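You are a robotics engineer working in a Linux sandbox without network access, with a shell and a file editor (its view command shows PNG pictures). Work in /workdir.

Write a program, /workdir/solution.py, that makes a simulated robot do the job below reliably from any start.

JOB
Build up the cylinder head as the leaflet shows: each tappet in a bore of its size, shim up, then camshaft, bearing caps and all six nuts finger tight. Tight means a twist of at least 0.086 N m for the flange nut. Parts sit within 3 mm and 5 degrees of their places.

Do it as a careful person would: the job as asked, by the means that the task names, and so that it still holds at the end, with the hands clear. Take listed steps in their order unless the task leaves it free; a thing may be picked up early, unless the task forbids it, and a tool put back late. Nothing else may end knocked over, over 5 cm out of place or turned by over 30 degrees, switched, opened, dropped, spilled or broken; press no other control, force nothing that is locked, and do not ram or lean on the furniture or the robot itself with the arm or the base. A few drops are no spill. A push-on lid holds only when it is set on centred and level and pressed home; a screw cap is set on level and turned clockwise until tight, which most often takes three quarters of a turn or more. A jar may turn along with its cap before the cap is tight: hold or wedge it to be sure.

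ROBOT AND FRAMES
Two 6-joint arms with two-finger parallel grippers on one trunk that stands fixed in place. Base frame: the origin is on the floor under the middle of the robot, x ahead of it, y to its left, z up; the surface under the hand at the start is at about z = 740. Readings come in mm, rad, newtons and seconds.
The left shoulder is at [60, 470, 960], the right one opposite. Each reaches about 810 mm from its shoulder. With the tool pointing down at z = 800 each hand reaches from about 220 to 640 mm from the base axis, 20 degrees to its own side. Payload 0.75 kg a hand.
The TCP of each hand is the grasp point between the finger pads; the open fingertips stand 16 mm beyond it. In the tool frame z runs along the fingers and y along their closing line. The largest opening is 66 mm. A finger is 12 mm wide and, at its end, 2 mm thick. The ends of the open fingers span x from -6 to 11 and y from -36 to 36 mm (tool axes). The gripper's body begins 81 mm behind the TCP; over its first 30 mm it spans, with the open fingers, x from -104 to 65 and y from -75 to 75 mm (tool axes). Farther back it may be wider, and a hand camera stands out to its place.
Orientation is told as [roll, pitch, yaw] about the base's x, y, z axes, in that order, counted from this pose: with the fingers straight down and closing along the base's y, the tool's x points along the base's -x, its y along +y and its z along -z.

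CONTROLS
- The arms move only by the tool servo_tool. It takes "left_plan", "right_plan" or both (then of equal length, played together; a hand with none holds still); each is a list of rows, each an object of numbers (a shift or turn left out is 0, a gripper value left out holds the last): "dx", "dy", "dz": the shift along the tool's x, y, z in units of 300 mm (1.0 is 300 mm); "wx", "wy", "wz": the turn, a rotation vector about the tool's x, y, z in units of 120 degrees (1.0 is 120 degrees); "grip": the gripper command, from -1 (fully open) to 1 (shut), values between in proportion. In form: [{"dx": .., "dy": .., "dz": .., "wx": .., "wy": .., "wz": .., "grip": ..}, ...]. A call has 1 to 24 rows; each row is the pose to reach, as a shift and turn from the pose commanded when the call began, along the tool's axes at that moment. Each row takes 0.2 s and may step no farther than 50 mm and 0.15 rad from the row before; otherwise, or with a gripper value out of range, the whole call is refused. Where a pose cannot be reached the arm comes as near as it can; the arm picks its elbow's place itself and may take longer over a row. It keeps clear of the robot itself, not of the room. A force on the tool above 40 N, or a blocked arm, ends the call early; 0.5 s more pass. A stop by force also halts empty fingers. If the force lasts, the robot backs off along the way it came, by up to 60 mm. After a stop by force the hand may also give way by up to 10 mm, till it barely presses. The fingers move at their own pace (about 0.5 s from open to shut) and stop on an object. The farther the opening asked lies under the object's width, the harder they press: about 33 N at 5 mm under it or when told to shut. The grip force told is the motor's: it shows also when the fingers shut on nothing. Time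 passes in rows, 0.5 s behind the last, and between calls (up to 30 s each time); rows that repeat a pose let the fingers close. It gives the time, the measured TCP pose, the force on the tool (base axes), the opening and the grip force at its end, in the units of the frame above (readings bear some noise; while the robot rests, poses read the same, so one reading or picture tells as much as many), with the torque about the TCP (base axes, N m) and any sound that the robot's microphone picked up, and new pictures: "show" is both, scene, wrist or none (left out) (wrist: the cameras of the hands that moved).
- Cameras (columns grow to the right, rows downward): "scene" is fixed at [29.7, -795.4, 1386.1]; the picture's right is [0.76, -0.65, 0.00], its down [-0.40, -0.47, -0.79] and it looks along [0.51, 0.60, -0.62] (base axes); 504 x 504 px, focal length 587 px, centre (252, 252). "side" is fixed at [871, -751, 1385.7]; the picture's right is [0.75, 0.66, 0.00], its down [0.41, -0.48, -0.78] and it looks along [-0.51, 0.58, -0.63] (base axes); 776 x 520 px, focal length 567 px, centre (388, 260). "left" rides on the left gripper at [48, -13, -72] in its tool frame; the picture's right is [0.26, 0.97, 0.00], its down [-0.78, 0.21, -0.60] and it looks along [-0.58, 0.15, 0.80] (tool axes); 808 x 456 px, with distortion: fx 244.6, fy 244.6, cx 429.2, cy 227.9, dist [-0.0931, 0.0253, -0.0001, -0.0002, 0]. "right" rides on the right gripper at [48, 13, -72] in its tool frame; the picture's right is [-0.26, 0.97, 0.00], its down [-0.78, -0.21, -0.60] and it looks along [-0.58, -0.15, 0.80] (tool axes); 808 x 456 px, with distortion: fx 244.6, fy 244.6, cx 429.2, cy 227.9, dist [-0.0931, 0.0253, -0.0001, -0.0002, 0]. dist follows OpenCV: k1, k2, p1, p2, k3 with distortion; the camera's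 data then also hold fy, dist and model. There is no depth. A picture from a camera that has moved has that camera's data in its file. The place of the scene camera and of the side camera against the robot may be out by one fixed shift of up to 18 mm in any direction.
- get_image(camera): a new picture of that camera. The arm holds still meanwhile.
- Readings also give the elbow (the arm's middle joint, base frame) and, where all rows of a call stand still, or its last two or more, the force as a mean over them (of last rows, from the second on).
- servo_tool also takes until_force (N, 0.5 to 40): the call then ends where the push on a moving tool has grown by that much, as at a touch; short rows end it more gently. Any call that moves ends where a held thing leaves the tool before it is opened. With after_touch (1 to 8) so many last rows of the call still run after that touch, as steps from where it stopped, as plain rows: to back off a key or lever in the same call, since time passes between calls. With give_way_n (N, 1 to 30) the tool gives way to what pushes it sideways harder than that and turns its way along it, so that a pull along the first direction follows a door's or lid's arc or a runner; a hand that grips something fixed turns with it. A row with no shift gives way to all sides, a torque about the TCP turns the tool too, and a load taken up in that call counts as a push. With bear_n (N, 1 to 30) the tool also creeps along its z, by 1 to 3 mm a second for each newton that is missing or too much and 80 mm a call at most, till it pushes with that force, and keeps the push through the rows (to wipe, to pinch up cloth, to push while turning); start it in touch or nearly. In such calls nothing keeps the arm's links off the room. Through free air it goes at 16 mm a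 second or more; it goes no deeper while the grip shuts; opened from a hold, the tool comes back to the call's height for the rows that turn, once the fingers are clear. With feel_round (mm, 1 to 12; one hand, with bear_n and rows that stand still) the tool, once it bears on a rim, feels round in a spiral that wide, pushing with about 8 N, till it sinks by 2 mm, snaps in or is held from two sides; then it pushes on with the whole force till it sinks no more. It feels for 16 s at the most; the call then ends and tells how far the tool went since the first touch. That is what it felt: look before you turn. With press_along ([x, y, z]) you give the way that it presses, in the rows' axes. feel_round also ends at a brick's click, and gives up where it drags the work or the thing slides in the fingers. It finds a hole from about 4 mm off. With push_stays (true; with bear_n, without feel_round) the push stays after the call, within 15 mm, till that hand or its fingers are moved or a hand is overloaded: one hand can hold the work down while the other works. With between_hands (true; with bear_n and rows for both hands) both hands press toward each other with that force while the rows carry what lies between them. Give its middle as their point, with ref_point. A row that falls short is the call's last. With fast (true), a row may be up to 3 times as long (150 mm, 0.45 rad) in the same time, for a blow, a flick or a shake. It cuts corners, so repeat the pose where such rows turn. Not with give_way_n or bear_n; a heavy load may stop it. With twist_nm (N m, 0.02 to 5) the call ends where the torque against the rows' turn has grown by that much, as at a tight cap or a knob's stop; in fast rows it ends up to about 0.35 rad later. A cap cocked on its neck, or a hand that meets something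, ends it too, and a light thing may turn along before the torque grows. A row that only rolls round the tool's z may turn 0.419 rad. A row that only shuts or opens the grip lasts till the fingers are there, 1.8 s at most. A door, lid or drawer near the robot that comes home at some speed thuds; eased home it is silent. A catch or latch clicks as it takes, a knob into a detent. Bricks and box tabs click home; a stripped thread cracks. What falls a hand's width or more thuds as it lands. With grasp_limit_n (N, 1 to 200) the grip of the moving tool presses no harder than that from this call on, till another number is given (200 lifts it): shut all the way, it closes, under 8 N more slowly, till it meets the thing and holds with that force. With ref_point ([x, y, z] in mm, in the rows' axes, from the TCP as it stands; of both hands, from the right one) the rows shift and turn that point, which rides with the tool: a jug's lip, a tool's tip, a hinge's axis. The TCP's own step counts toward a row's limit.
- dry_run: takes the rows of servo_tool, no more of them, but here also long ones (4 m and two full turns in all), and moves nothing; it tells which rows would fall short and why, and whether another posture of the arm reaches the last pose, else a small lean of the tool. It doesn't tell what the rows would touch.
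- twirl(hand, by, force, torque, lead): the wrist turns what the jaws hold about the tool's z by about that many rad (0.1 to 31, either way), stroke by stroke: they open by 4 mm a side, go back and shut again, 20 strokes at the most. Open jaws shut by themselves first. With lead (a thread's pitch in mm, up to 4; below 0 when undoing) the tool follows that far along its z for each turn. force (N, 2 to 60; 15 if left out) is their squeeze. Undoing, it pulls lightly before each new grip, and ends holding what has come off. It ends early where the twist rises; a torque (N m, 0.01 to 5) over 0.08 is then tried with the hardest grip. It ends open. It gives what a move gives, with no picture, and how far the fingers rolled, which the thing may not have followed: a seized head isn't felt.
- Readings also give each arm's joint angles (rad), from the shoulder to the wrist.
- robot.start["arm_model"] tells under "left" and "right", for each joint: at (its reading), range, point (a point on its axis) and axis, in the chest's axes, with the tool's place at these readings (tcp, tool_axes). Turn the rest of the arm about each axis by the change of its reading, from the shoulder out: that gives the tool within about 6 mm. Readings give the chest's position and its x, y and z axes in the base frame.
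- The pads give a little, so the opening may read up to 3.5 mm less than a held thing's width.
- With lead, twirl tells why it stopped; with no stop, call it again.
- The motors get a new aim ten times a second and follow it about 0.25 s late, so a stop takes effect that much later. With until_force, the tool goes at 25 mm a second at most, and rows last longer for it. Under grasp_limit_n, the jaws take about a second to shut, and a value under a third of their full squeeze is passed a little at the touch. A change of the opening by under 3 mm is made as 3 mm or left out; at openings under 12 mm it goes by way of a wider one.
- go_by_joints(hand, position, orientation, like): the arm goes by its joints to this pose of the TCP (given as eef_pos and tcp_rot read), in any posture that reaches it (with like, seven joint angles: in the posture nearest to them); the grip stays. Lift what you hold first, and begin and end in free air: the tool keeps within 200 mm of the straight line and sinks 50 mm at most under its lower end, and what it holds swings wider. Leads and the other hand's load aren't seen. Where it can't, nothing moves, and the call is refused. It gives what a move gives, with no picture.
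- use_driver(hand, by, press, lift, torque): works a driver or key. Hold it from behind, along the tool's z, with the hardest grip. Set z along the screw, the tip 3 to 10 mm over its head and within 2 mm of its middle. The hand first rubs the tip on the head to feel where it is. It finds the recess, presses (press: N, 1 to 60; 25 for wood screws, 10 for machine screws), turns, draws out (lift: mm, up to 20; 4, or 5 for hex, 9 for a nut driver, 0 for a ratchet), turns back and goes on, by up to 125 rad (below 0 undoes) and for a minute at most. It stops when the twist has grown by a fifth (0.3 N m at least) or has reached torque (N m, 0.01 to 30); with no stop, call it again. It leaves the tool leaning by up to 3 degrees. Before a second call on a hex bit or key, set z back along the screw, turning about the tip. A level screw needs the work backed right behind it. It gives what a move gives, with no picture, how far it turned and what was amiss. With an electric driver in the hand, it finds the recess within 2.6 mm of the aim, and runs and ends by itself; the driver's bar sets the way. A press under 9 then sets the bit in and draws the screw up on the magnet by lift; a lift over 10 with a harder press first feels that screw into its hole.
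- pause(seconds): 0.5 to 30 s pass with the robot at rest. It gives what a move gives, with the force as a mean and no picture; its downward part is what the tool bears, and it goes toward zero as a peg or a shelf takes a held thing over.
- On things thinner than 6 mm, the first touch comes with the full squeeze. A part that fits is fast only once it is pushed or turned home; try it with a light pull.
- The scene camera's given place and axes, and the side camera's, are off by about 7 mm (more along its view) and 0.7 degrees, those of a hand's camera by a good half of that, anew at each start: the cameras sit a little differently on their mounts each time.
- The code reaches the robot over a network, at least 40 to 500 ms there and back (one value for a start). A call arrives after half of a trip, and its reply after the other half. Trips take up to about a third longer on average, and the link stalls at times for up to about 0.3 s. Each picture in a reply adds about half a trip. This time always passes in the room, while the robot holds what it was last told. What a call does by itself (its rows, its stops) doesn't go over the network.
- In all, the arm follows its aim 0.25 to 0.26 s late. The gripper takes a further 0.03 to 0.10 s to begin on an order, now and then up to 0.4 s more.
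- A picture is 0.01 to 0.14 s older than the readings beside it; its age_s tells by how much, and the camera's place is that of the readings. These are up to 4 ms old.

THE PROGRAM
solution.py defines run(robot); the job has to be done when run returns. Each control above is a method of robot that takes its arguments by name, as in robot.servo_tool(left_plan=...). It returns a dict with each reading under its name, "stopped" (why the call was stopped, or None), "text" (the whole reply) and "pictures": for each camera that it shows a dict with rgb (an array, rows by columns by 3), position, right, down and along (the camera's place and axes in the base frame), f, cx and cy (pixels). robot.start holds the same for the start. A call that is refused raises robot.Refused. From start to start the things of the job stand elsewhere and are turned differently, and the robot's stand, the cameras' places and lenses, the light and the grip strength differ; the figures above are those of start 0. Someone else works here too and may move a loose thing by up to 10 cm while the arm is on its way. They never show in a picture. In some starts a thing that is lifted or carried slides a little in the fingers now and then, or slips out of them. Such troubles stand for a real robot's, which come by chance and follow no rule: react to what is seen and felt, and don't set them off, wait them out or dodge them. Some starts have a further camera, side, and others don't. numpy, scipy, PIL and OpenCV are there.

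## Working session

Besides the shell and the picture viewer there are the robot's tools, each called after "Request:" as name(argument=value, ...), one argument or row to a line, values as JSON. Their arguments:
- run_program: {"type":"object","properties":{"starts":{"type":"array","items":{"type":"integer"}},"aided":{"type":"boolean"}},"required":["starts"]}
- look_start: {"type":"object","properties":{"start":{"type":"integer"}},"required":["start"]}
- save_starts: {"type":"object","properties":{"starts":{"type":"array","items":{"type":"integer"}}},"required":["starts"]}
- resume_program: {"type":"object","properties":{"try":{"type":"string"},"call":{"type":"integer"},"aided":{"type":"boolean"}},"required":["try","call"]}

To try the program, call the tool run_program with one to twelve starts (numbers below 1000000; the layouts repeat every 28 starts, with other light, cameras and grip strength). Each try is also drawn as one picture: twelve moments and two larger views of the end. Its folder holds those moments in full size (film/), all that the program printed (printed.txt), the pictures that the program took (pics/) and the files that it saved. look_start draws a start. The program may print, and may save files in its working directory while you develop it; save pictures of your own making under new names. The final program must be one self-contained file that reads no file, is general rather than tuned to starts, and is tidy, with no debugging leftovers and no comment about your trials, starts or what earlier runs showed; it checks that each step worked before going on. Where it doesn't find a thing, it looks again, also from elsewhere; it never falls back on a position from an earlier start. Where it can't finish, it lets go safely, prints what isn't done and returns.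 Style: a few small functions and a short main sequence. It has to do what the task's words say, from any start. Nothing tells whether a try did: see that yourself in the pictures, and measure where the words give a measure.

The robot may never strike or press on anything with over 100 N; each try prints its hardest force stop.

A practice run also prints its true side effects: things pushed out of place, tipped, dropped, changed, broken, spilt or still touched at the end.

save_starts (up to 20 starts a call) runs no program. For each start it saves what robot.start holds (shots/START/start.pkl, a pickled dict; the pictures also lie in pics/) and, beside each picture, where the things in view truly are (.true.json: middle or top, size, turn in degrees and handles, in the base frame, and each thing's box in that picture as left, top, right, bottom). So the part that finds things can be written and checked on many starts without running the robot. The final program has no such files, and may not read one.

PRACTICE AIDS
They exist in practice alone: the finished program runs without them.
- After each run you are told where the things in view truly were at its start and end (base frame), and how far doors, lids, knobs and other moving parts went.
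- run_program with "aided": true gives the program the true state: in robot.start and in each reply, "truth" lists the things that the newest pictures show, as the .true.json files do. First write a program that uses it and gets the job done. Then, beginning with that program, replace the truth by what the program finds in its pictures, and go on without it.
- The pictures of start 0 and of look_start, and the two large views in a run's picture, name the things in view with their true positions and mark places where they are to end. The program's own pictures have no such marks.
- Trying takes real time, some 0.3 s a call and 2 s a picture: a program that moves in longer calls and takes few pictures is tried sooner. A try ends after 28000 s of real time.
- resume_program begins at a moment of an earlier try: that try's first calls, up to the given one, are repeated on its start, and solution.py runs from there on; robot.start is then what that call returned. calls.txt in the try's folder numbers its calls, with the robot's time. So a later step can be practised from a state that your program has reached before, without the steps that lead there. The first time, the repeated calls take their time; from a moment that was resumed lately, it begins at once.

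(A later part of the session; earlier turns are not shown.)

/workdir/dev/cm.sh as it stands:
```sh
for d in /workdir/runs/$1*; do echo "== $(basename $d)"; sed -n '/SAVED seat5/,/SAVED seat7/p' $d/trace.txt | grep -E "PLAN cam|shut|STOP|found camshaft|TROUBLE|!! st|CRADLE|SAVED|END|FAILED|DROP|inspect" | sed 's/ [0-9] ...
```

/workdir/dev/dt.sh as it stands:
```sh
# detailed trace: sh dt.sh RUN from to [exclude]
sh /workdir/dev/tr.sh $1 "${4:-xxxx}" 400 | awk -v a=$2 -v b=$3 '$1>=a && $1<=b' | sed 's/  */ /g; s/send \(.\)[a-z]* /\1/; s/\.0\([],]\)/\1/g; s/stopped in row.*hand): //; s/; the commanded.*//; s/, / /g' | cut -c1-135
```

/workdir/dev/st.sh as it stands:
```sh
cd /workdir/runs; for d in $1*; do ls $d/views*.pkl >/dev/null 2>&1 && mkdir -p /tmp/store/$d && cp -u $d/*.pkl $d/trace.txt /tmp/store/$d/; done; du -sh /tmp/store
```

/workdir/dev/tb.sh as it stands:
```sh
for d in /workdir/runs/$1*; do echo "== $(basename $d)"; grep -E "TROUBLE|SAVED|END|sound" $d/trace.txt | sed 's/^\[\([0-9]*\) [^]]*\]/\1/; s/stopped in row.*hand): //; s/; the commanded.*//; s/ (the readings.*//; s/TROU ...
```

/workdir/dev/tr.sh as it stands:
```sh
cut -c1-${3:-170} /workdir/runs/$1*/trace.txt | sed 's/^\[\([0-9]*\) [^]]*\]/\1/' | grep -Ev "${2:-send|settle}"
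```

Request:
run_program(
  starts=[0,5,11,2,6,10,16,17,20,27],
  aided=true,
)

```text
start 0: the program ran to its end; ended at 332 s after 218 calls; force stops 0; side effects: none; picture: runs/054_start0/film.png
truly, at the start (base frame, mm): large tappet middle [434.0, 218.0, 757.0], turned -73.0 degrees; small tappet middle [455.0, 152.0, 757.0], turned -73.0 degrees; large tappet middle [396.0, 133.0, 757.0], turned -73.0 degrees; small tappet middle [493.0, 237.0, 757.0], turned -73.0 degrees; large tappet middle [375.0, 200.0, 757.0], turned -73.0 degrees; small tappet middle [514.0, 170.0, 757.0], turned -73.0 degrees; camshaft middle [334.0, -122.0, 780.0], turned -93.0 degrees; bearing cap middle [611.0, -399.0, 754.0], turned -104.0 degrees; bearing cap middle [597.0, -455.0, 754.0], turned -104.0 degrees; bearing cap middle [583.0, -511.0, 754.0], turned -104.0 degrees; flange nut middle [534.0, -379.0, 750.0], turned -104.0 degrees; flange nut middle [490.0, -368.0, 750.0], turned -104.0 degrees; flange nut middle [520.0, -436.0, 750.0], turned -104.0 degrees; flange nut middle [475.0, -424.0, 750.0], turned -104.0 degrees; flange nut middle [506.0, -492.0, 750.0], turned -104.0 degrees; flange nut middle [461.0, -481.0, 750.0], turned -104.0 degrees
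truly, at the end (base frame, mm): large tappet middle [434.0, 218.0, 757.0], turned -73.0 degrees; small tappet middle [455.0, 152.0, 757.0], turned -73.0 degrees; large tappet middle [396.0, 133.0, 757.0], turned -73.0 degrees; small tappet middle [493.0, 237.0, 757.0], turned -73.0 degrees; large tappet middle [375.0, 200.0, 757.0], turned -73.0 degrees; small tappet middle [514.0, 170.0, 757.0], turned -73.0 degrees; camshaft middle [500.0, -141.0, 842.0], turned -90.0 degrees; bearing cap middle [611.0, -399.0, 754.0], turned -104.0 degrees; bearing cap middle [597.0, -455.0, 754.0], turned -104.0 degrees; bearing cap middle [583.0, -511.0, 754.0], turned -104.0 degrees; flange nut middle [534.0, -379.0, 750.0], turned -104.0 degrees; flange nut middle [490.0, -368.0, 750.0], turned -104.0 degrees; flange nut middle [520.0, -436.0, 750.0], turned -104.0 degrees; flange nut middle [475.0, -424.0, 750.0], turned -104.0 degrees; flange nut middle [506.0, -492.0, 750.0], turned -104.0 degrees; flange nut middle [461.0, -481.0, 750.0], turned -104.0 degrees

start 5: the program ran to its end; ended at 291 s after 150 calls; force stops 0; side effects: none; picture: runs/054_start5/film.png
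truly, at the start (base frame, mm): large tappet middle [563.0, 269.0, 757.0], turned -115.0 degrees; small tappet middle [533.0, 206.0, 757.0], turned -115.0 degrees; large tappet middle [477.0, 232.0, 757.0], turned -115.0 degrees; small tappet middle [619.0, 243.0, 757.0], turned -115.0 degrees; large tappet middle [507.0, 296.0, 757.0], turned -115.0 degrees; small tappet middle [589.0, 179.0, 757.0], turned -115.0 degrees; camshaft middle [318.0, -101.0, 780.0], turned -84.0 degrees; bearing cap middle [540.0, -385.0, 754.0], turned -76.0 degrees; bearing cap middle [554.0, -442.0, 754.0], turned -76.0 degrees; bearing cap middle [568.0, -498.0, 754.0], turned -76.0 degrees; flange nut middle [463.0, -404.0, 750.0], turned -76.0 degrees; flange nut middle [419.0, -415.0, 750.0], turned -76.0 degrees; flange nut middle [477.0, -461.0, 750.0], turned -76.0 degrees; flange nut middle [433.0, -472.0, 750.0], turned -76.0 degrees; flange nut middle [491.0, -517.0, 750.0], turned -76.0 degrees; flange nut middle [447.0, -528.0, 750.0], turned -76.0 degrees
truly, at the end (base frame, mm): large tappet middle [563.0, 269.0, 757.0], turned -115.0 degrees; small tappet middle [533.0, 206.0, 757.0], turned -115.0 degrees; large tappet middle [477.0, 232.0, 757.0], turned -115.0 degrees; small tappet middle [619.0, 243.0, 757.0], turned -115.0 degrees; large tappet middle [507.0, 296.0, 757.0], turned -115.0 degrees; small tappet middle [589.0, 179.0, 757.0], turned -115.0 degrees; camshaft middle [500.0, -92.0, 842.0], turned -90.0 degrees; bearing cap middle [540.0, -385.0, 754.0], turned -76.0 degrees; bearing cap middle [554.0, -442.0, 754.0], turned -76.0 degrees; bearing cap middle [568.0, -498.0, 754.0], turned -76.0 degrees; flange nut middle [463.0, -404.0, 750.0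], turned -76.0 degrees; flange nut middle [419.0, -415.0, 750.0], turned -76.0 degrees; flange nut middle [477.0, -461.0, 750.0], turned -76.0 degrees; flange nut middle [433.0, -472.0, 750.0], turned -76.0 degrees; flange nut middle [491.0, -517.0, 750.0], turned -76.0 degrees; flange nut middle [447.0, -528.0, 750.0], turned -76.0 degrees
Only one hand can take the camshaft where it lies; this is more than its rated payload.

start 11: the program ran to its end; ended at 618 s after 374 calls; force stops 0; side effects: none; picture: runs/054_start11/film.png
truly, at the start (base frame, mm): large tappet middle [531.0, 259.0, 757.0], turned -71.0 degrees; small tappet middle [554.0, 193.0, 757.0], turned -71.0 degrees; large tappet middle [496.0, 173.0, 757.0], turned -71.0 degrees; small tappet middle [590.0, 279.0, 757.0], turned -71.0 degrees; large tappet middle [473.0, 239.0, 757.0], turned -71.0 degrees; small tappet middle [613.0, 213.0, 757.0], turned -71.0 degrees; camshaft middle [458.0, -117.0, 780.0], turned -91.0 degrees; bearing cap middle [628.0, -371.0, 754.0], turned -98.0 degrees; bearing cap middle [620.0, -429.0, 754.0], turned -98.0 degrees; bearing cap middle [612.0, -486.0, 754.0], turned -98.0 degrees; flange nut middle [550.0, -361.0, 750.0], turned -98.0 degrees; flange nut middle [504.0, -355.0, 750.0], turned -98.0 degrees; flange nut middle [542.0, -418.0, 750.0], turned -98.0 degrees; flange nut middle [496.0, -412.0, 750.0], turned -98.0 degrees; flange nut middle [534.0, -476.0, 750.0], turned -98.0 degrees; flange nut middle [488.0, -469.0, 750.0], turned -98.0 degrees
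truly, at the end (base frame, mm): large tappet middle [531.0, 259.0, 757.0], turned -71.0 degrees; small tappet middle [554.0, 193.0, 757.0], turned -71.0 degrees; large tappet middle [496.0, 173.0, 757.0], turned -71.0 degrees; small tappet middle [590.0, 279.0, 757.0], turned -71.0 degrees; large tappet middle [473.0, 239.0, 757.0], turned -71.0 degrees; small tappet middle [613.0, 213.0, 757.0], turned -71.0 degrees; camshaft middle [600.0, -92.0, 842.0], turned -90.0 degrees; bearing cap middle [628.0, -372.0, 754.0], turned -98.0 degrees; bearing cap middle [620.0, -430.0, 754.0], turned -98.0 degrees; bearing cap middle [613.0, -487.0, 754.0], turned -98.0 degrees; flange nut middle [550.0, -362.0, 750.0], turned -98.0 degrees; flange nut middle [504.0, -356.0, 750.0], turned -98.0 degrees; flange nut middle [542.0, -419.0, 750.0], turned -98.0 degrees; flange nut middle [496.0, -413.0, 750.0], turned -98.0 degrees; flange nut middle [534.0, -477.0, 750.0], turned -98.0 degrees; flange nut middle [489.0, -471.0, 750.0], turned -98.0 degrees

start 2: the program ran to its end; ended at 240 s after 138 calls; force stops 0; side effects: none; picture: runs/054_start2/film.png
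truly, at the start (base frame, mm): large tappet middle [382.0, 295.0, 757.0], turned -102.0 degrees; small tappet middle [368.0, 226.0, 757.0], turned -102.0 degrees; large tappet middle [307.0, 239.0, 757.0], turned -102.0 degrees; small tappet middle [443.0, 282.0, 757.0], turned -102.0 degrees; large tappet middle [321.0, 308.0, 757.0], turned -102.0 degrees; small tappet middle [428.0, 214.0, 757.0], turned -102.0 degrees; camshaft middle [293.0, -45.0, 780.0], turned -93.0 degrees; bearing cap middle [532.0, -298.0, 754.0], turned -94.0 degrees; bearing cap middle [528.0, -356.0, 754.0], turned -94.0 degrees; bearing cap middle [524.0, -414.0, 754.0], turned -94.0 degrees; flange nut middle [453.0, -293.0, 750.0], turned -94.0 degrees; flange nut middle [407.0, -290.0, 750.0], turned -94.0 degrees; flange nut middle [449.0, -351.0, 750.0], turned -94.0 degrees; flange nut middle [403.0, -347.0, 750.0], turned -94.0 degrees; flange nut middle [445.0, -408.0, 750.0], turned -94.0 degrees; flange nut middle [399.0, -405.0, 750.0], turned -94.0 degrees
truly, at the end (base frame, mm): large tappet middle [382.0, 295.0, 757.0], turned -102.0 degrees; small tappet middle [368.0, 226.0, 757.0], turned -102.0 degrees; large tappet middle [307.0, 239.0, 757.0], turned -102.0 degrees; small tappet middle [443.0, 282.0, 757.0], turned -102.0 degrees; large tappet middle [321.0, 308.0, 757.0], turned -102.0 degrees; small tappet middle [428.0, 214.0, 757.0], turned -102.0 degrees; camshaft middle [450.0, -42.0, 842.0], turned -90.0 degrees; bearing cap middle [532.0, -298.0, 754.0], turned -94.0 degrees; bearing cap middle [528.0, -356.0, 754.0], turned -94.0 degrees; bearing cap middle [524.0, -414.0, 754.0], turned -94.0 degrees; flange nut middle [453.0, -293.0, 750.0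], turned -94.0 degrees; flange nut middle [407.0, -290.0, 750.0], turned -94.0 degrees; flange nut middle [449.0, -351.0, 750.0], turned -94.0 degrees; flange nut middle [403.0, -347.0, 750.0], turned -94.0 degrees; flange nut middle [445.0, -408.0, 750.0], turned -94.0 degrees; flange nut middle [399.0, -405.0, 750.0], turned -94.0 degrees

start 6: the program ran to its end; ended at 295 s after 169 calls; force stops 0; side effects: none; picture: runs/054_start6/film.png
truly, at the start (base frame, mm): large tappet middle [633.0, 299.0, 757.0], turned -83.0 degrees; small tappet middle [642.0, 229.0, 757.0], turned -83.0 degrees; large tappet middle [581.0, 221.0, 757.0], turned -83.0 degrees; small tappet middle [695.0, 307.0, 757.0], turned -83.0 degrees; large tappet middle [572.0, 291.0, 757.0], turned -83.0 degrees; small tappet middle [704.0, 237.0, 757.0], turned -83.0 degrees; camshaft middle [374.0, -35.0, 780.0], turned -99.0 degrees; bearing cap middle [599.0, -361.0, 754.0], turned -99.0 degrees; bearing cap middle [591.0, -418.0, 754.0], turned -99.0 degrees; bearing cap middle [582.0, -476.0, 754.0], turned -99.0 degrees; flange nut middle [521.0, -349.0, 750.0], turned -99.0 degrees; flange nut middle [476.0, -342.0, 750.0], turned -99.0 degrees; flange nut middle [513.0, -406.0, 750.0], turned -99.0 degrees; flange nut middle [467.0, -400.0, 750.0], turned -99.0 degrees; flange nut middle [504.0, -464.0, 750.0], turned -99.0 degrees; flange nut middle [459.0, -457.0, 750.0], turned -99.0 degrees
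truly, at the end (base frame, mm): large tappet middle [633.0, 299.0, 757.0], turned -83.0 degrees; small tappet middle [642.0, 229.0, 757.0], turned -83.0 degrees; large tappet middle [581.0, 221.0, 757.0], turned -83.0 degrees; small tappet middle [695.0, 307.0, 757.0], turned -83.0 degrees; large tappet middle [572.0, 291.0, 757.0], turned -83.0 degrees; small tappet middle [704.0, 237.0, 757.0], turned -83.0 degrees; camshaft middle [550.0, -42.0, 842.0], turned -90.0 degrees; bearing cap middle [599.0, -361.0, 754.0], turned -99.0 degrees; bearing cap middle [591.0, -418.0, 754.0], turned -99.0 degrees; bearing cap middle [582.0, -476.0, 754.0], turned -99.0 degrees; flange nut middle [521.0, -349.0, 750.0], turned -99.0 degrees; flange nut middle [476.0, -342.0, 750.0], turned -99.0 degrees; flange nut middle [513.0, -406.0, 750.0], turned -99.0 degrees; flange nut middle [467.0, -400.0, 750.0], turned -99.0 degrees; flange nut middle [504.0, -464.0, 750.0], turned -99.0 degrees; flange nut middle [459.0, -457.0, 750.0], turned -99.0 degrees

start 10: the program ran to its end; ended at 305 s after 198 calls; force stops 0; side effects: none; picture: runs/054_start10/film.png
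truly, at the start (base frame, mm): large tappet middle [509.0, 360.0, 757.0], turned -100.0 degrees; small tappet middle [497.0, 291.0, 757.0], turned -100.0 degrees; large tappet middle [436.0, 302.0, 757.0], turned -100.0 degrees; small tappet middle [570.0, 350.0, 757.0], turned -100.0 degrees; large tappet middle [448.0, 371.0, 757.0], turned -100.0 degrees; small tappet middle [558.0, 281.0, 757.0], turned -100.0 degrees; camshaft middle [327.0, 52.0, 780.0], turned -89.0 degrees; bearing cap middle [577.0, -233.0, 754.0], turned -74.0 degrees; bearing cap middle [594.0, -289.0, 754.0], turned -74.0 degrees; bearing cap middle [610.0, -345.0, 754.0], turned -74.0 degrees; flange nut middle [502.0, -255.0, 750.0], turned -74.0 degrees; flange nut middle [457.0, -268.0, 750.0], turned -74.0 degrees; flange nut middle [518.0, -311.0, 750.0], turned -74.0 degrees; flange nut middle [474.0, -324.0, 750.0], turned -74.0 degrees; flange nut middle [534.0, -367.0, 750.0], turned -74.0 degrees; flange nut middle [490.0, -380.0, 750.0], turned -74.0 degrees
truly, at the end (base frame, mm): large tappet middle [509.0, 360.0, 757.0], turned -100.0 degrees; small tappet middle [497.0, 291.0, 757.0], turned -100.0 degrees; large tappet middle [436.0, 302.0, 757.0], turned -100.0 degrees; small tappet middle [570.0, 350.0, 757.0], turned -100.0 degrees; large tappet middle [448.0, 371.0, 757.0], turned -100.0 degrees; small tappet middle [558.0, 281.0, 757.0], turned -100.0 degrees; camshaft middle [500.0, 59.0, 842.0], turned -90.0 degrees; bearing cap middle [577.0, -233.0, 754.0], turned -74.0 degrees; bearing cap middle [594.0, -289.0, 754.0], turned -74.0 degrees; bearing cap middle [610.0, -345.0, 754.0], turned -74.0 degrees; flange nut middle [502.0, -255.0, 750.0],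 turned -74.0 degrees; flange nut middle [457.0, -268.0, 750.0], turned -74.0 degrees; flange nut middle [518.0, -311.0, 750.0], turned -74.0 degrees; flange nut middle [474.0, -324.0, 750.0], turned -74.0 degrees; flange nut middle [534.0, -367.0, 750.0], turned -74.0 degrees; flange nut middle [490.0, -380.0, 750.0], turned -74.0 degrees

start 16: the program ran to its end; ended at 1240 s after 293 calls; force stops 0; side effects: ch rest on the floor; ch cam on the floor; picture: runs/054_start16/film.png
truly, at the start (base frame, mm): large tappet middle [451.0, 213.0, 757.0], turned -72.0 degrees; small tappet middle [473.0, 147.0, 757.0], turned -72.0 degrees; large tappet middle [415.0, 127.0, 757.0], turned -72.0 degrees; small tappet middle [510.0, 233.0, 757.0], turned -72.0 degrees; large tappet middle [393.0, 194.0, 757.0], turned -72.0 degrees; small tappet middle [532.0, 166.0, 757.0], turned -72.0 degrees; camshaft middle [392.0, -115.0, 780.0], turned -86.0 degrees; bearing cap middle [533.0, -384.0, 754.0], turned -78.0 degrees; bearing cap middle [545.0, -441.0, 754.0], turned -78.0 degrees; bearing cap middle [557.0, -498.0, 754.0], turned -78.0 degrees; flange nut middle [456.0, -400.0, 750.0], turned -78.0 degrees; flange nut middle [411.0, -410.0, 750.0], turned -78.0 degrees; flange nut middle [468.0, -457.0, 750.0], turned -78.0 degrees; flange nut middle [423.0, -466.0, 750.0], turned -78.0 degrees; flange nut middle [479.0, -514.0, 750.0], turned -78.0 degrees; flange nut middle [434.0, -523.0, 750.0], turned -78.0 degrees
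truly, at the end (base frame, mm): large tappet middle [451.0, 213.0, 757.0], turned -72.0 degrees; small tappet middle [473.0, 147.0, 757.0], turned -72.0 degrees; large tappet middle [415.0, 127.0, 757.0], turned -72.0 degrees; small tappet middle [510.0, 233.0, 757.0], turned -72.0 degrees; large tappet middle [393.0, 194.0, 757.0], turned -72.0 degrees; small tappet middle [532.0, 166.0, 757.0], turned -72.0 degrees; camshaft middle [154.0, -265.0, 23.0], turned 41.0 degrees; bearing cap middle [533.0, -384.0, 754.0], turned -78.0 degrees; bearing cap middle [545.0, -441.0, 754.0], turned -78.0 degrees; bearing cap middle [557.0, -498.0, 754.0], turned -78.0 degrees; flange nut middle [456.0, -400.0, 750.0], turned -78.0 degrees; flange nut middle [411.0, -410.0, 750.0], turned -78.0 degrees; flange nut middle [468.0, -457.0, 750.0], turned -78.0 degrees; flange nut middle [423.0, -466.0, 750.0], turned -78.0 degrees; flange nut middle [479.0, -514.0, 750.0], turned -78.0 degrees; flange nut middle [434.0, -523.0, 750.0], turned -78.0 degrees

start 17: the program ran to its end; ended at 323 s after 169 calls; force stops 0; side effects: none; picture: runs/054_start17/film.png
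truly, at the start (base frame, mm): large tappet middle [489.0, 373.0, 757.0], turned -105.0 degrees; small tappet middle [470.0, 305.0, 757.0], turned -105.0 degrees; large tappet middle [410.0, 322.0, 757.0], turned -105.0 degrees; small tappet middle [548.0, 356.0, 757.0], turned -105.0 degrees; large tappet middle [429.0, 389.0, 757.0], turned -105.0 degrees; small tappet middle [530.0, 289.0, 757.0], turned -105.0 degrees; camshaft middle [338.0, 2.0, 780.0], turned -101.0 degrees; bearing cap middle [478.0, -288.0, 754.0], turned -93.0 degrees; bearing cap middle [475.0, -346.0, 754.0], turned -93.0 degrees; bearing cap middle [472.0, -404.0, 754.0], turned -93.0 degrees; flange nut middle [399.0, -284.0, 750.0], turned -93.0 degrees; flange nut middle [353.0, -281.0, 750.0], turned -93.0 degrees; flange nut middle [396.0, -342.0, 750.0], turned -93.0 degrees; flange nut middle [350.0, -339.0, 750.0], turned -93.0 degrees; flange nut middle [393.0, -400.0, 750.0], turned -93.0 degrees; flange nut middle [347.0, -397.0, 750.0], turned -93.0 degrees
truly, at the end (base frame, mm): large tappet middle [489.0, 373.0, 757.0], turned -105.0 degrees; small tappet middle [470.0, 305.0, 757.0], turned -105.0 degrees; large tappet middle [410.0, 322.0, 757.0], turned -105.0 degrees; small tappet middle [548.0, 356.0, 757.0], turned -105.0 degrees; large tappet middle [429.0, 389.0, 757.0], turned -105.0 degrees; small tappet middle [530.0, 289.0, 757.0], turned -105.0 degrees; camshaft middle [500.0, 8.0, 842.0], turned -90.0 degrees; bearing cap middle [478.0, -288.0, 754.0], turned -93.0 degrees; bearing cap middle [475.0, -346.0, 754.0], turned -93.0 degrees; bearing cap middle [472.0, -404.0, 754.0], turned -93.0 degrees; flange nut middle [399.0, -284.0, 750.0], turned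 -93.0 degrees; flange nut middle [353.0, -281.0, 750.0], turned -93.0 degrees; flange nut middle [396.0, -342.0, 750.0], turned -93.0 degrees; flange nut middle [350.0, -339.0, 750.0], turned -93.0 degrees; flange nut middle [393.0, -400.0, 750.0], turned -93.0 degrees; flange nut middle [347.0, -397.0, 750.0], turned -93.0 degrees

start 20: the program crashed; ended at 143 s after 79 calls; force stops 0; side effects: ch cam is still touched; picture: runs/054_start20/film.png
truly, at the start (base frame, mm): large tappet middle [428.0, 262.0, 757.0], turned -67.0 degrees; small tappet middle [455.0, 197.0, 757.0], turned -67.0 degrees; large tappet middle [398.0, 174.0, 757.0], turned -67.0 degrees; small tappet middle [485.0, 286.0, 757.0], turned -67.0 degrees; large tappet middle [371.0, 238.0, 757.0], turned -67.0 degrees; small tappet middle [512.0, 221.0, 757.0], turned -67.0 degrees; camshaft middle [340.0, -72.0, 780.0], turned -82.0 degrees; bearing cap middle [456.0, -324.0, 754.0], turned -59.0 degrees; bearing cap middle [486.0, -374.0, 754.0], turned -59.0 degrees; bearing cap middle [515.0, -424.0, 754.0], turned -59.0 degrees; flange nut middle [388.0, -364.0, 750.0], turned -59.0 degrees; flange nut middle [348.0, -388.0, 750.0], turned -59.0 degrees; flange nut middle [418.0, -414.0, 750.0], turned -59.0 degrees; flange nut middle [378.0, -438.0, 750.0], turned -59.0 degrees; flange nut middle [447.0, -464.0, 750.0], turned -59.0 degrees; flange nut middle [408.0, -487.0, 750.0], turned -59.0 degrees
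truly, at the end (base frame, mm): large tappet middle [428.0, 262.0, 757.0], turned -67.0 degrees; small tappet middle [455.0, 197.0, 757.0], turned -67.0 degrees; large tappet middle [398.0, 174.0, 757.0], turned -67.0 degrees; small tappet middle [485.0, 286.0, 757.0], turned -67.0 degrees; large tappet middle [371.0, 238.0, 757.0], turned -67.0 degrees; small tappet middle [512.0, 221.0, 757.0], turned -67.0 degrees; camshaft middle [347.0, -38.0, 878.0], turned -71.0 degrees; bearing cap middle [456.0, -324.0, 754.0], turned -59.0 degrees; bearing cap middle [486.0, -374.0, 754.0], turned -59.0 degrees; bearing cap middle [515.0, -424.0, 754.0], turned -59.0 degrees; flange nut middle [388.0, -364.0, 750.0], turned -59.0 degrees; flange nut middle [348.0, -388.0, 750.0], turned -59.0 degrees; flange nut middle [418.0, -414.0, 750.0], turned -59.0 degrees; flange nut middle [378.0, -438.0, 750.0], turned -59.0 degrees; flange nut middle [447.0, -464.0, 750.0], turned -59.0 degrees; flange nut middle [408.0, -487.0, 750.0], turned -59.0 degrees
Traceback (most recent call last):
  File "solution.py", line 1837, in carry_with_both
    self.put(stop)
    ~~~~~~~~^^^^^^
  File "solution.py", line 1777, in put
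    hoist(tools)
    ~~~~~^^^^^^^
  File "solution.py", line 1467, in hoist
    slide({arm: raised(end, OVER_STUDS - end[2, 3]) for arm, end in ends.items()})
    ~~~~~^^^^^^^^^^^^^^^^^^^^^^^^^^^^^^^^^^^^^^^^^^^^^^^^^^^^^^^^^^^^^^^^^^^^^^^^^
  File "solution.py", line 691, in slide
    play(*(arm.move(arm.motors_for(line)) for arm, line in zip(tools, lines)))
    ~~~~^^^^^^^^^^^^^^^^^^^^^^^^^^^^^^^^^^^^^^^^^^^^^^^^^^^^^^^^^^^^^^^^^^^^^^
  File "solution.py", line 2109, in hooked
    plain(*moves)
    ~~~~~^^^^^^^^
  File "solution.py", line 675, in play
    raise Trouble(reply["stopped"])
<run_path>.Trouble: stopped in row 15 (right hand): the held thing left the tool; the commanded pose is now the measured one

During handling of the above exception, another exception occurred:

Traceback (most recent call last):
  File "solution.py", line 2121, in run
    job.persist(9,job.fill,SEATS[6]);save(job,'seat6');job.return_cradle()
    ~~~~~~~~~~~^^^^^^^^^^^^^^^^^^^^^
  File "solution.py", line 1951, in persist
    return step(*arguments)
  File "solution.py", line 1913, in fill
    self.carry_with_both(part, seat, *shared)
    ~~~~~~~~~~~~~~~~~~~~^^^^^^^^^^^^^^^^^^^^^
  File "solution.py", line 1840, in carry_with_both
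    self.persist(3, self.lay_down, part, origins) #D
    ~~~~~~~~~~~~^^^^^^^^^^^^^^^^^^^^^^^^^^^^^^^^^
  File "solution.py", line 1950, in persist
    self.recover()
    ~~~~~~~~~~~~^^
  File "solution.py", line 1530, in recover
    slide({arm: raised(arm.tool, 40 + arm.weight) for arm in self.arms if arm.astray}, 8)
    ~~~~~^^^^^^^^^^^^^^^^^^^^^^^^^^^^^^^^^^^^^^^^^^^^^^^^^^^^^^^^^^^^^^^^^^^^^^^^^^^^^^^^
  File "solution.py", line 691, in slide
    play(*(arm.move(arm.motors_for(line)) for arm, line in zip(tools, lines)))
    ~~~~^^^^^^^^^^^^^^^^^^^^^^^^^^^^^^^^^^^^^^^^^^^^^^^^^^^^^^^^^^^^^^^^^^^^^^
  File "solution.py", line 2101, in hooked
    trace('DROP',[a.side for a in losers],losers[0].load.frame[:3,3])
                                          ^^^^^^^^^^^^^^^^^^^^
AttributeError: 'NoneType' object has no attribute 'frame'

start 27: the program ran to its end; ended at 292 s after 177 calls; force stops 0; side effects: none; picture: runs/054_start27/film.png
truly, at the start (base frame, mm): large tappet middle [534.0, 360.0, 757.0], turned -96.0 degrees; small tappet middle [526.0, 291.0, 757.0], turned -96.0 degrees; large tappet middle [464.0, 298.0, 757.0], turned -96.0 degrees; small tappet middle [595.0, 354.0, 757.0], turned -96.0 degrees; large tappet middle [472.0, 367.0, 757.0], turned -96.0 degrees; small tappet middle [588.0, 284.0, 757.0], turned -96.0 degrees; camshaft middle [445.0, 21.0, 780.0], turned -86.0 degrees; bearing cap middle [642.0, -226.0, 754.0], turned -78.0 degrees; bearing cap middle [654.0, -282.0, 754.0], turned -78.0 degrees; bearing cap middle [665.0, -339.0, 754.0], turned -78.0 degrees; flange nut middle [565.0, -241.0, 750.0], turned -78.0 degrees; flange nut middle [520.0, -251.0, 750.0], turned -78.0 degrees; flange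 nut middle [576.0, -298.0, 750.0], turned -78.0 degrees; flange nut middle [531.0, -307.0, 750.0], turned -78.0 degrees; flange nut middle [588.0, -355.0, 750.0], turned -78.0 degrees; flange nut middle [543.0, -364.0, 750.0], turned -78.0 degrees
truly, at the end (base frame, mm): large tappet middle [534.0, 360.0, 757.0], turned -96.0 degrees; small tappet middle [526.0, 291.0, 757.0], turned -96.0 degrees; large tappet middle [464.0, 298.0, 757.0], turned -96.0 degrees; small tappet middle [595.0, 354.0, 757.0], turned -96.0 degrees; large tappet middle [472.0, 367.0, 757.0], turned -96.0 degrees; small tappet middle [588.0, 284.0, 757.0], turned -96.0 degrees; camshaft middle [600.0, 8.0, 842.0], turned -90.0 degrees; bearing cap middle [642.0, -226.0, 754.0], turned -78.0 degrees; bearing cap middle [654.0, -282.0, 754.0], turned -78.0 degrees; bearing cap middle [665.0, -339.0, 754.0], turned -78.0 degrees; flange nut middle [565.0, -241.0, 750.0], turned -78.0 degrees; flange nut middle [520.0, -251.0, 750.0], turned -78.0 degrees; flange nut middle [576.0, -298.0, 750.0], turned -78.0 degrees; flange nut middle [531.0, -307.0, 750.0], turned -78.0 degrees; flange nut middle [588.0, -355.0, 750.0], turned -78.0 degrees; flange nut middle [543.0, -364.0, 750.0], turned -78.0 degrees
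```

```bash
cd /workdir && sh dev/st.sh 054; sh dev/tb.sh 054 | cut -c1-330; for d in runs/*_start18 runs/*_start20 runs/*_start16; do echo $d $(grep -c "stopped.*left the tool" $d/trace.txt 2>/dev/null) $(grep -c "has slid" $d/trace.txt 2>/dev/null) $(wc -l < $d/calls.txt); done; sh dev/cm.sh 054_start20 190 | tail -32
```

```text
7.9G	/tmp/store
== 054_start0
#5 [76 TROUBLE with both the camshaft was DROPPED] [103 camshaft was DROPPED] [130 TROUBLE with both no room for the hand with the camshaft] [132 TROUBLE no room for the hand with the camshaft] #6 [218 END] 
== 054_start10
#5 [79 TROUBLE with both the camshaft was DROPPED] [118 camshaft was DROPPED] #6 [198 END] 
== 054_start11
#5 [77 TROUBLE with both the camshaft was DROPPED] [112 camshaft was DROPPED] [148 TROUBLE with both the held thing left the tool] [165 held thing left the tool] #6 [374 END] 
== 054_start16
#5 [75 TROUBLE with both the camshaft was DROPPED] [99 !! sound ['heard: thud']] [100 !! sound ['heard: thud, thud']] [100 camshaft was DROPPED] [292 TROUBLE a camshaft is nowhere to be seen] [293 END] 
== 054_start17
#5 [76 TROUBLE with both the camshaft was DROPPED] [97 camshaft was DROPPED] #6 [169 END] 
== 054_start2
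#5 [78 TROUBLE with both the camshaft was DROPPED] [104 camshaft was DROPPED] #6 [138 END] 
== 054_start20
#5 [74 TROUBLE with both the held thing left the tool] [75 arm was blocked] [77 arm was blocked] 
== 054_start27
#5 [75 TROUBLE with both the camshaft was DROPPED] [106 camshaft was DROPPED] #6 [177 END] 
== 054_start5
#5 [73 TROUBLE with both the camshaft was DROPPED] [104 camshaft was DROPPED] #6 [150 END] 
== 054_start6
#5 [76 TROUBLE with both the camshaft was DROPPED] [100 camshaft was DROPPED] #6 [169 END] 
runs/052_start18 5 0 166
runs/054_start20 4 0 79
runs/022_start16 0 0 2339
runs/023_start16 0 0 695
runs/049_start16 0 0 97
runs/053_start16 8 0 1253
runs/054_start16 0 0 293
== 054_start20
[44] PLAN camshaft SHARED [342.9 -90.1 777.5] [0.73, 0.22] [15, 15]
[58] shut 33.6 32.8
[69] shut 33.6 32.8
[74] !! stopped the held thing left the tool
[74] TROUBLE with both the held thing left the tool
[75] !! stopped the arm was blocked
[77] !! stopped the arm was blocked
```

```bash
cd /workdir && sh dev/dt.sh 054_start20 66 80 "head\|cross"; echo; sh dev/dt.sh 054_start16 72 101 "head|cross|lower"; echo; sh dev/dt.sh 053_start16 380 412 "head|cross|lower"
```

```text
66 r2 at [359.8 -207.1 792.4] e [4 -2 -10 -0 -4 -0] q [584 424 1986 421 690 -1460] w 49.0 F [-4.8 -3.5 1.5] 
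66 lower [0.6 0.2 4.1] strain 0.0
67 r2 at [358.8 -206.9 788.2] e [2 -1 3 4 -2 -4] q [587 434 1988 422 681 -1462] w 49.0 F [1.7 1.6 3.3] 
67 lower [-0.5 0.4 -0.1] strain 0.1
67 centre [-0.5 0.4 0.9]
68 locate (134 0.49) [-0 0.5 -0.3 -0.9 -0.3 -0.5]
68 grasp error [0.3 0.3 0.3 1.1 -0.1 -0.8] TRUE [340 -73 780] yaw -82.0 tilt 0 off [ 0.5 2.4 -2.1]
69 r3 at [358.7 -207 788] e [2 -1 2 4 -1 -3] q [587 434 1989 423 680 -1462] w 33.6 F [-0.7 -0.9 3.4] 
69 shut 33.6 32.8
70 l1 at [321.1 25.2 792.8] e [1 -64 -10 3 -1 1] q [-1133 603 1683 449 522 -30] w 33.6 F [0.5 -3.8 -10.5] 
70 r1 at [358.3 -207.1 789.9] e [0 -47 -9 -1 1 5] q [587 429 1989 422 685 -1461] w 33.6 F [1.2 1.7 -8.5] 
71 l6 at [321.5 24.8 828.3] e [0 -63 -20 -3 4 4] q [-1134 530 1671 400 595 34] w 33.6 F [-0.8 1 -9.8] 
71 r6 at [358.6 -207 825.6] e [1 -48 -15 -1 2 6] q [586 344 1973 381 779 -1407] w 33.6 F [-0.2 -1.2 -8.1] 
72 in hand (135 0.52) [0.9 0.1 -0.5 -2.4 0.4 -1.6] w 33.6 lean 0.41 TRUE [340 -73 817] yaw -82.0 tilt 0 off [-0.7 3. 0.1]
73 in hand (152 0.5) [-2.7 0.1 0.6 -0.2 0.3 -0.3] w 33.6 lean 0.98 TRUE [340 -73 817] yaw -82.0 tilt 0 off [-0.9 2. -1.4]
73 PLACES [341.4 -90.2 816.7] [342.1 -89.8 815.5]
74 !! stopped the held thing left the tool
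74 l16 at [320.7 24.2 905.2] e [0 0 0 0 0 0] q [-1135 403 1593 313 789 149] w 33.6 F [1.1 0.1 -4.9] the held thing left the tool
74 r16 at [360.3 -206 911.8] e [0 0 0 0 0 0] q [585 176 1881 317 1011 -1302] w 0.0 F [0.9 1.5 0] the held thing left the tool
74 TROUBLE with both the held thing left the tool
75 !! stopped the arm was blocked
75 l7 at [319.5 27.3 923.8] e [0 0 0 0 0 0] q [-1133 403 1511 274 932 223] w 33.6 F [0.9 -0.5 -7.9] the arm was blocked
75 r7 at [361.1 -205 959.2] e [0 0 0 0 0 0] q [584 109 1803 300 1136 -1263] w 0.0 F [-0.8 -0.4 -0.2] the arm was blocked
75 TROUBLE the arm was blocked
77 !! stopped the arm was blocked
77 l7 at [317.8 28.2 942.4] e [0 0 0 0 0 0] q [-1134 409 1426 247 1060 277] w 33.6 F [0.5 -0.1 -6.3] the arm was blocked
77 r7 at [361.2 -204 1006.2] e [0 0 0 0 0 0] q [585 61 1704 288 1262 -1225] w 0.0 F [0.7 0.6 0.4] the arm was blocked
77 TROUBLE the arm was blocked
79 l5 at [318 27.2 960.7] e [0 -89 -23 2 7 -0] q [-1134 411 1357 236 1146 307] w 33.6 F [1.8 -6.5 -16.4] 
79 r5 at [361.1 -202.8 1046.3] e [-1 -27 -7 -4 1 4] q [586 36 1602 284 1368 -1195] w 0.0 F [0.5 -0.2 -4.1] 

72 l11 at [471.1 -30 914.6] e [3 -19 -26 2 -2 11] q [-878 751 1001 -13 853 -2431] w 33.6 F [-6.4 7.8 -5.7] 
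72 r11 at [484.5 -279.2 916.2] e [3 -9 -20 -2 6 14] q [296 397 1524 335 1187 1677] w 33.7 F [-7.8 -2.9 -4.7] 
72 DROP ['right'] [477.9 -155.1 908.9]
73 r2 at [485 -278.7 916.8] e [0 -9 -17 4 6 1] q [299 397 1521 329 1187 1690] w 59.7 F [-6.9 -2 -1.7] 
74 r1 at [485.3 -277.7 917.6] e [0 -10 -14 -1 3 4] q [298 397 1518 334 1189 1687] w 0.0 F [-3.3 -0.5 0.3] 
74 DROPPED [0]
75 l1 at [472 -26.5 897.9] e [-4 -20 -1 -3 -5 15] q [-875 777 1000 -6 860 -2431] w 33.8 F [-0.5 2 -4.2] 
75 r1 at [485.1 -277.8 915.9] e [-0 -4 1 1 -1 -2] q [299 402 1517 333 1191 1688] w 0.0 F [0.6 0.2 1.9] 
75 TROUBLE with both the camshaft was DROPPED
76 l7 at [469.7 -33.2 939.3] e [8 -51 -37 5 4 -32] q [-883 779 854 -7 1015 -2407] w 33.7 F [-1.3 0.4 -11] 
76 r7 at [488.7 -282.9 958.5] e [0 -34 -21 -3 10 4] q [285 359 1436 325 1302 1711] w 0.0 F [-0.9 0 -3.9] 
79 l2 at [471.2 -31.8 934.3] e [-3 -19 -6 -1 -7 1] q [-881 782 862 -4 1006 -2410] w 33.6 F [-3.5 4 -2.9] 
80 l2 at [471.3 -31.9 930.1] e [-5 -17 -5 -5 -7 5] q [-881 786 869 -3 996 -2414] w 33.6 F [1.2 0 -1.2] 
81 l2 at [471.4 -32 924.4] e [-7 -19 1 -4 -13 11] q [-881 795 870 -4 993 -2419] w 33.6 F [0.8 0.6 -1.6] 
82 l2 at [471.9 -32.1 919] e [-8 -21 -1 1 -9 11] q [-881 801 876 -2 983 -2418] w 33.6 F [2.7 -0.8 -1.5] 
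83 l2 at [471.4 -32.3 914.2] e [-8 -18 -7 0 -3 11] q [-881 803 888 -5 968 -2418] w 33.6 F [4 -2 -2.8] 
84 l2 at [471.5 -32.2 909.5] e [-8 -15 -9 1 -2 15] q [-882 805 902 -2 952 -2421] w 33.6 F [2.8 -0.6 -1.7] 
85 l2 at [471.6 -31.7 902.3] e [-9 -16 -8 2 -3 14] q [-881 810 914 -2 937 -2420] w 33.6 F [1.4 0.6 -2.2] 
86 l2 at [471.3 -31.9 896.4] e [-9 -13 -12 2 1 15] q [-882 813 930 -2 916 -2421] w 33.6 F [2 -1.5 -1.8] 
87 l2 at [471.6 -31.7 888.8] e [-9 -13 -12 1 2 18] q [-882 819 944 -0 895 -2425] w 33.7 F [2.3 -1 -1.4] 
88 l2 at [472.3 -31.2 880.8] e [-9 -14 -10 -4 2 17] q [-882 827 957 6 874 -2423] w 33.8 F [2.7 -1.3 -1.4] 
89 l2 at [470.7 -32.8 873.6] e [-6 -17 -4 -6 -7 12] q [-886 836 963 6 861 -2420] w 33.8 F [2.6 0.2 -1.9] 
90 l2 at [471.3 -32.9 869.4] e [-7 -18 3 -1 -12 8] q [-884 843 964 -0 853 -2416] w 33.8 F [2.4 0.3 -0.7] 
91 l2 at [471.3 -32.5 865.2] e [-7 -14 -8 -3 1 12] q [-883 843 979 -1 834 -2419] w 33.8 F [2.6 -1 -2.5] 
92 l2 at [471.6 -32.3 859.8] e [-8 -14 -3 -3 -6 12] q [-883 850 985 -1 821 -2418] w 33.8 F [3.5 0.1 -0.4] 
93 l2 at [472.3 -31.9 854.6] e [-9 -16 0 -5 -9 13] q [-882 858 988 1 812 -2419] w 33.9 F [2.5 -1.1 0.1] 
94 l2 at [471.5 -33.5 853.9] e [-7 -12 3 -1 -14 13] q [-884 859 988 -3 807 -2419] w 33.9 F [-0.4 2 2.2] 
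95 l2 at [469.8 -35.9 852.2] e [-2 -7 -2 3 1 15] q [-888 859 998 -3 789 -2420] w 34.0 F [0.1 -2.9 7.1] 
96 l2 at [469.4 -36.2 851.8] e [6 -2 1 1 -10 17] q [-889 859 1000 0 785 -2422] w 33.9 F [-2.9 0.4 7.4] 
97 l2 at [469.3 -37.1 850.9] e [8 3 -1 1 -3 15] q [-891 859 1005 1 775 -2421] w 34.0 F [-1.7 -1.7 7.7] 
98 l2 at [468.7 -37.7 849.9] e [9 9 -2 -2 -3 12] q [-892 859 1008 1 769 -2420] w 33.9 F [-2.8 0.4 10.7] 
98 LOST camshaft [473.5 -163.6 839.4] TRUE [484 -137 836] yaw -83.0 tilt 11 off [-11. -6.4 4. ]
99 !! sound ['heard: thud']
99 l4 at [468.6 -38.8 850.3] e [1 -33 -5 -1 0 1] q [-894 860 1006 2 767 -2421] w 50.9 F [3.6 -4.3 -0.1] 
100 !! sound ['heard: thud thud']
100 l6 at [458 -38.7 884.5] e [-3 -57 11 -2 -9 -2] q [-910 794 1013 18 830 -2446] w 50.9 F [7.7 -9.5 -1.7] 
100 TROUBLE the camshaft was DROPPED

380 r2 at [401.5 -259.4 793] e [-0 -3 -13 0 -7 -2] q [407 431 1964 464 712 1569] w 48.5 F [-6.2 -2.2 2] 
380 centre [-0.5 -0.1 6.7]
381 r2 at [401.5 -259 787.6] e [1 -3 -13 0 -4 -3] q [409 445 1963 463 701 1565] w 48.5 F [-5.8 -2.4 2.3] 
382 r2 at [402.2 -258.8 786.2] e [-3 -2 0 3 -2 -3] q [409 449 1963 467 694 1563] w 48.5 F [0.9 0.2 2.5] 
382 centre [0.3 0.5 0.9]
383 locate (53 0.59) [-0 -0.1 0.1 -0.2 0.3 -0.2]
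383 grasp error [-0.2 0.2 -0.1 -0.7 -0.5 -0] TRUE [392 -115 780] yaw -86.0 tilt 0 off [-1.6 -0.3 -1.4]
384 r3 at [402.2 -258.7 786.1] e [-2 -2 -1 -1 0 1] q [408 449 1964 471 692 1559] w 33.7 F [0.6 0.5 3] 
384 shut 33.7 32.8
385 l1 at [385.2 -10.5 784.6] e [-0 -44 -16 3 -8 -2] q [-996 725 1528 146 363 -2700] w 33.6 F [-2.4 3.3 -6] 
385 r1 at [403 -259.6 787.4] e [-3 -51 -9 5 0 -5] q [406 447 1961 465 699 1563] w 33.7 F [1 1.3 -8.7] 
386 !! stopped the held thing left the tool
386 l6 at [399.4 -34.6 826.5] e [0 0 0 0 0 0] q [-996 717 1382 107 495 -2660] w 0.0 F [-1.9 0.9 -1] the held thing left the tool
386 r6 at [416.8 -278.2 824.7] e [0 0 0 0 0 0] q [348 370 1925 423 815 1576] w 33.7 F [-1.5 0 -1] the held thing left the tool
386 TROUBLE with both the held thing left the tool
387 l6 at [400.3 -38 882.7] e [1 -27 -12 1 4 2] q [-998 628 1352 92 584 -2645] w 0.0 F [-0.3 1.1 -3.9] 
387 r6 at [418.1 -276.3 875.9] e [-4 -36 -14 4 4 -2] q [352 265 1883 383 938 1640] w 33.7 F [-0.3 1.2 -10.1] 
390 r2 at [418.3 -276.7 870.1] e [4 -6 -2 7 2 -1] q [352 277 1887 384 925 1637] w 33.6 F [1 -2.1 0.3] 
391 r2 at [418 -275.8 864.7] e [4 -8 2 6 -4 -4] q [353 290 1888 389 917 1634] w 33.6 F [2.2 -1.9 0.9] 
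392 r2 at [417.9 -277.4 857.7] e [4 -10 1 7 -4 -7] q [353 304 1892 382 906 1633] w 33.7 F [0.1 -2.5 -0.4] 
393 r2 at [418.2 -277.4 852.1] e [5 -8 3 14 -7 -9] q [354 318 1893 382 895 1633] w 33.6 F [1.1 -2.1 1] 
394 r2 at [418.1 -276.1 846.5] e [3 -8 2 14 -5 -10] q [357 330 1896 385 879 1630] w 33.6 F [1.4 -1.7 0] 
395 r2 at [417.5 -275.9 841.1] e [1 -7 -0 9 -4 -3] q [357 340 1903 392 864 1620] w 33.6 F [2.3 -1.5 -0.2] 
396 r2 at [418.3 -276.4 837.3] e [-1 -4 3 8 -8 1] q [355 349 1904 397 853 1610] w 33.6 F [0.4 -0.8 2.4] 
397 r2 at [418.6 -276.2 832.2] e [3 -5 3 12 -6 -6] q [356 360 1908 399 838 1607] w 33.6 F [2.2 -0.8 2.7] 
398 r2 at [418.2 -276.5 827.8] e [3 -3 1 13 -3 -5] q [357 367 1914 401 824 1603] w 33.6 F [2.2 -1.5 2.5] 
399 r2 at [418.2 -276.5 822.8] e [4 -3 3 11 -6 -3] q [356 379 1915 406 813 1596] w 33.6 F [2.3 -1.7 2.3] 
400 r2 at [418 -276.5 817.8] e [4 -2 -0 10 -3 -1] q [356 389 1921 412 797 1588] w 33.6 F [2.1 -2.1 2] 
401 r2 at [417.8 -276.7 812.1] e [5 -4 1 8 -5 1] q [355 403 1923 418 785 1578] w 33.6 F [1.9 -1.3 2] 
402 r2 at [418 -276.6 806.9] e [5 -5 2 10 -6 -1] q [356 415 1924 422 772 1571] w 33.6 F [2.3 -1.8 1.9] 
403 r2 at [418.2 -276.4 801.4] e [5 -6 1 8 -3 2] q [356 428 1927 429 757 1561] w 33.6 F [1.5 -2.4 2.5] 
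404 r2 at [418.3 -276.1 796.2] e [5 -8 5 9 -7 0] q [356 442 1926 434 747 1554] w 33.6 F [1.9 -1.8 1.5] 
405 r2 at [418.8 -275.2 794.6] e [4 1 4 4 -9 4] q [356 445 1928 445 736 1542] w 33.6 F [-0.7 -2.2 6.9] 
406 r2 at [418.2 -275.3 790.6] e [-4 3 2 6 -6 -7] q [356 453 1932 451 724 1543] w 33.6 F [-1.8 -0.8 8] 
407 r2 at [417.8 -275.1 785.8] e [-2 3 2 1 -5 -5] q [356 465 1935 459 713 1537] w 33.6 F [-0.7 -0.2 7.2] 
408 r2 at [418.4 -275.2 784] e [-1 9 4 -6 -12 -6] q [354 470 1933 465 709 1532] w 33.6 F [-3.2 -0.6 15] 
409 r2 at [419.4 -275.1 784] e [3 20 5 -5 -14 -6] q [354 470 1934 465 704 1526] w 33.6 F [-3.9 -3.7 19.9] 
409 LOST camshaft [411.8 -151.7 776.5] TRUE [412 -132 788] yaw -87.0 tilt 6 off [ -1.5 0.5 -11.3]
410 r4 at [419.4 -275.1 784.2] e [1 -22 -4 -1 -1 4] q [353 470 1934 468 705 1522] w 50.6 F [-0.6 0.2 -1.3] 
411 r6 at [420.4 -275.5 819.9] e [-0 -39 -13 5 6 -5] q [354 386 1919 422 791 1585] w 50.6 F [-1.4 -0.4 -4.4] 
411 TROUBLE the held thing left the tool
```

View /workdir/runs/054_start20/film.png

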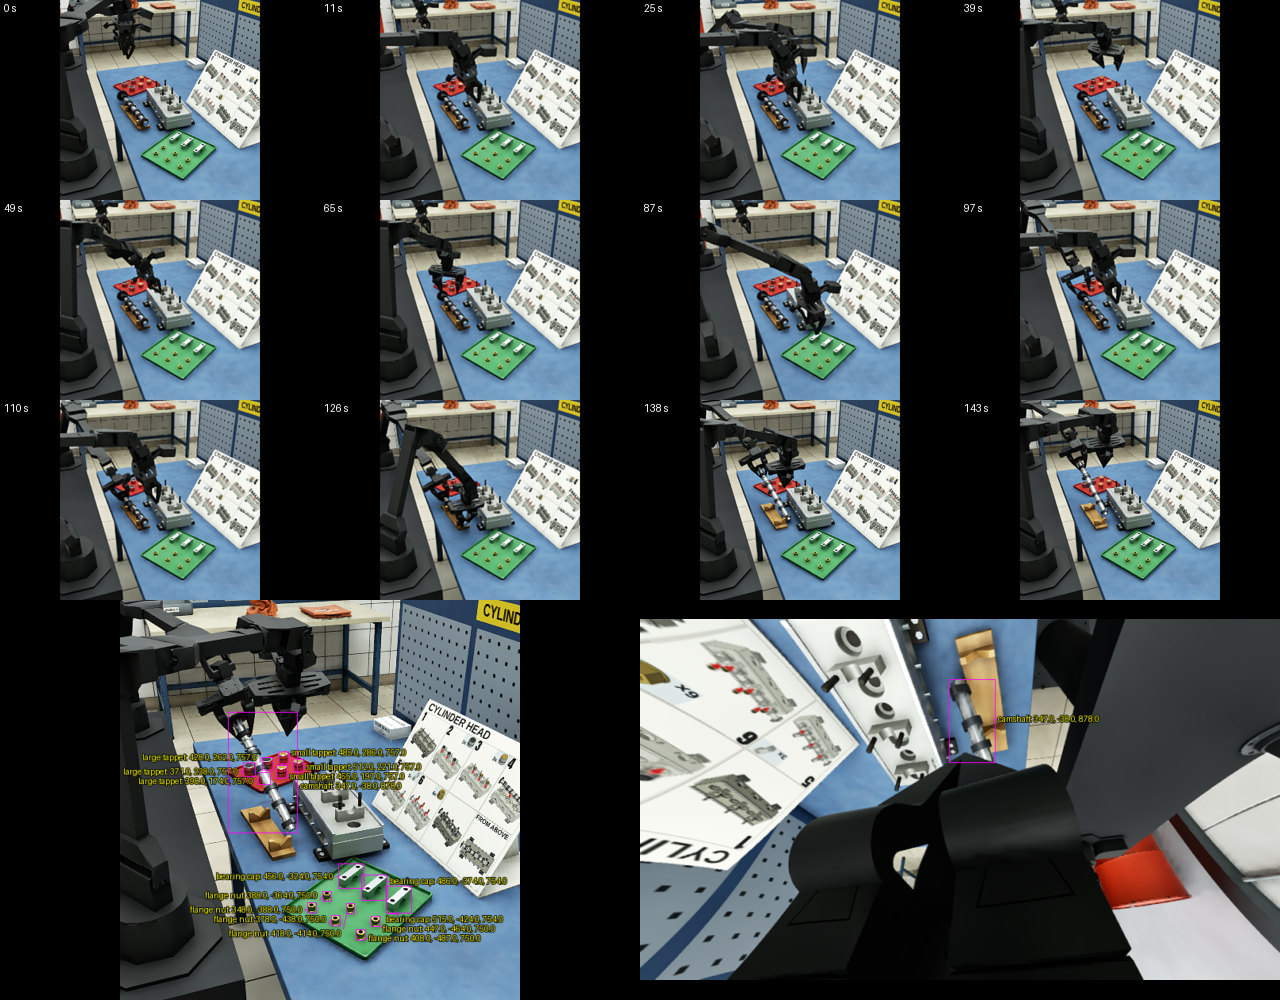

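```bash
cd /workdir && for d in 052_start18 054_start11; do grep -A12 "stopped the held thing" runs/$d/trace.txt | grep -v "lower " | sed 's/  */ /g; s/stopped in row//; s/; the comm.*//' | cut -c1-190 | head -12; echo; done; grep -h -A3 "DROPPED \[" runs/05[124]*/trace.txt | grep -c blocked; grep -c "blocked" runs/05[0124]*/trace.txt | grep -v ":0"
```

```text
0
runs/050_start17/trace.txt:3
runs/054_start20/trace.txt:8
```

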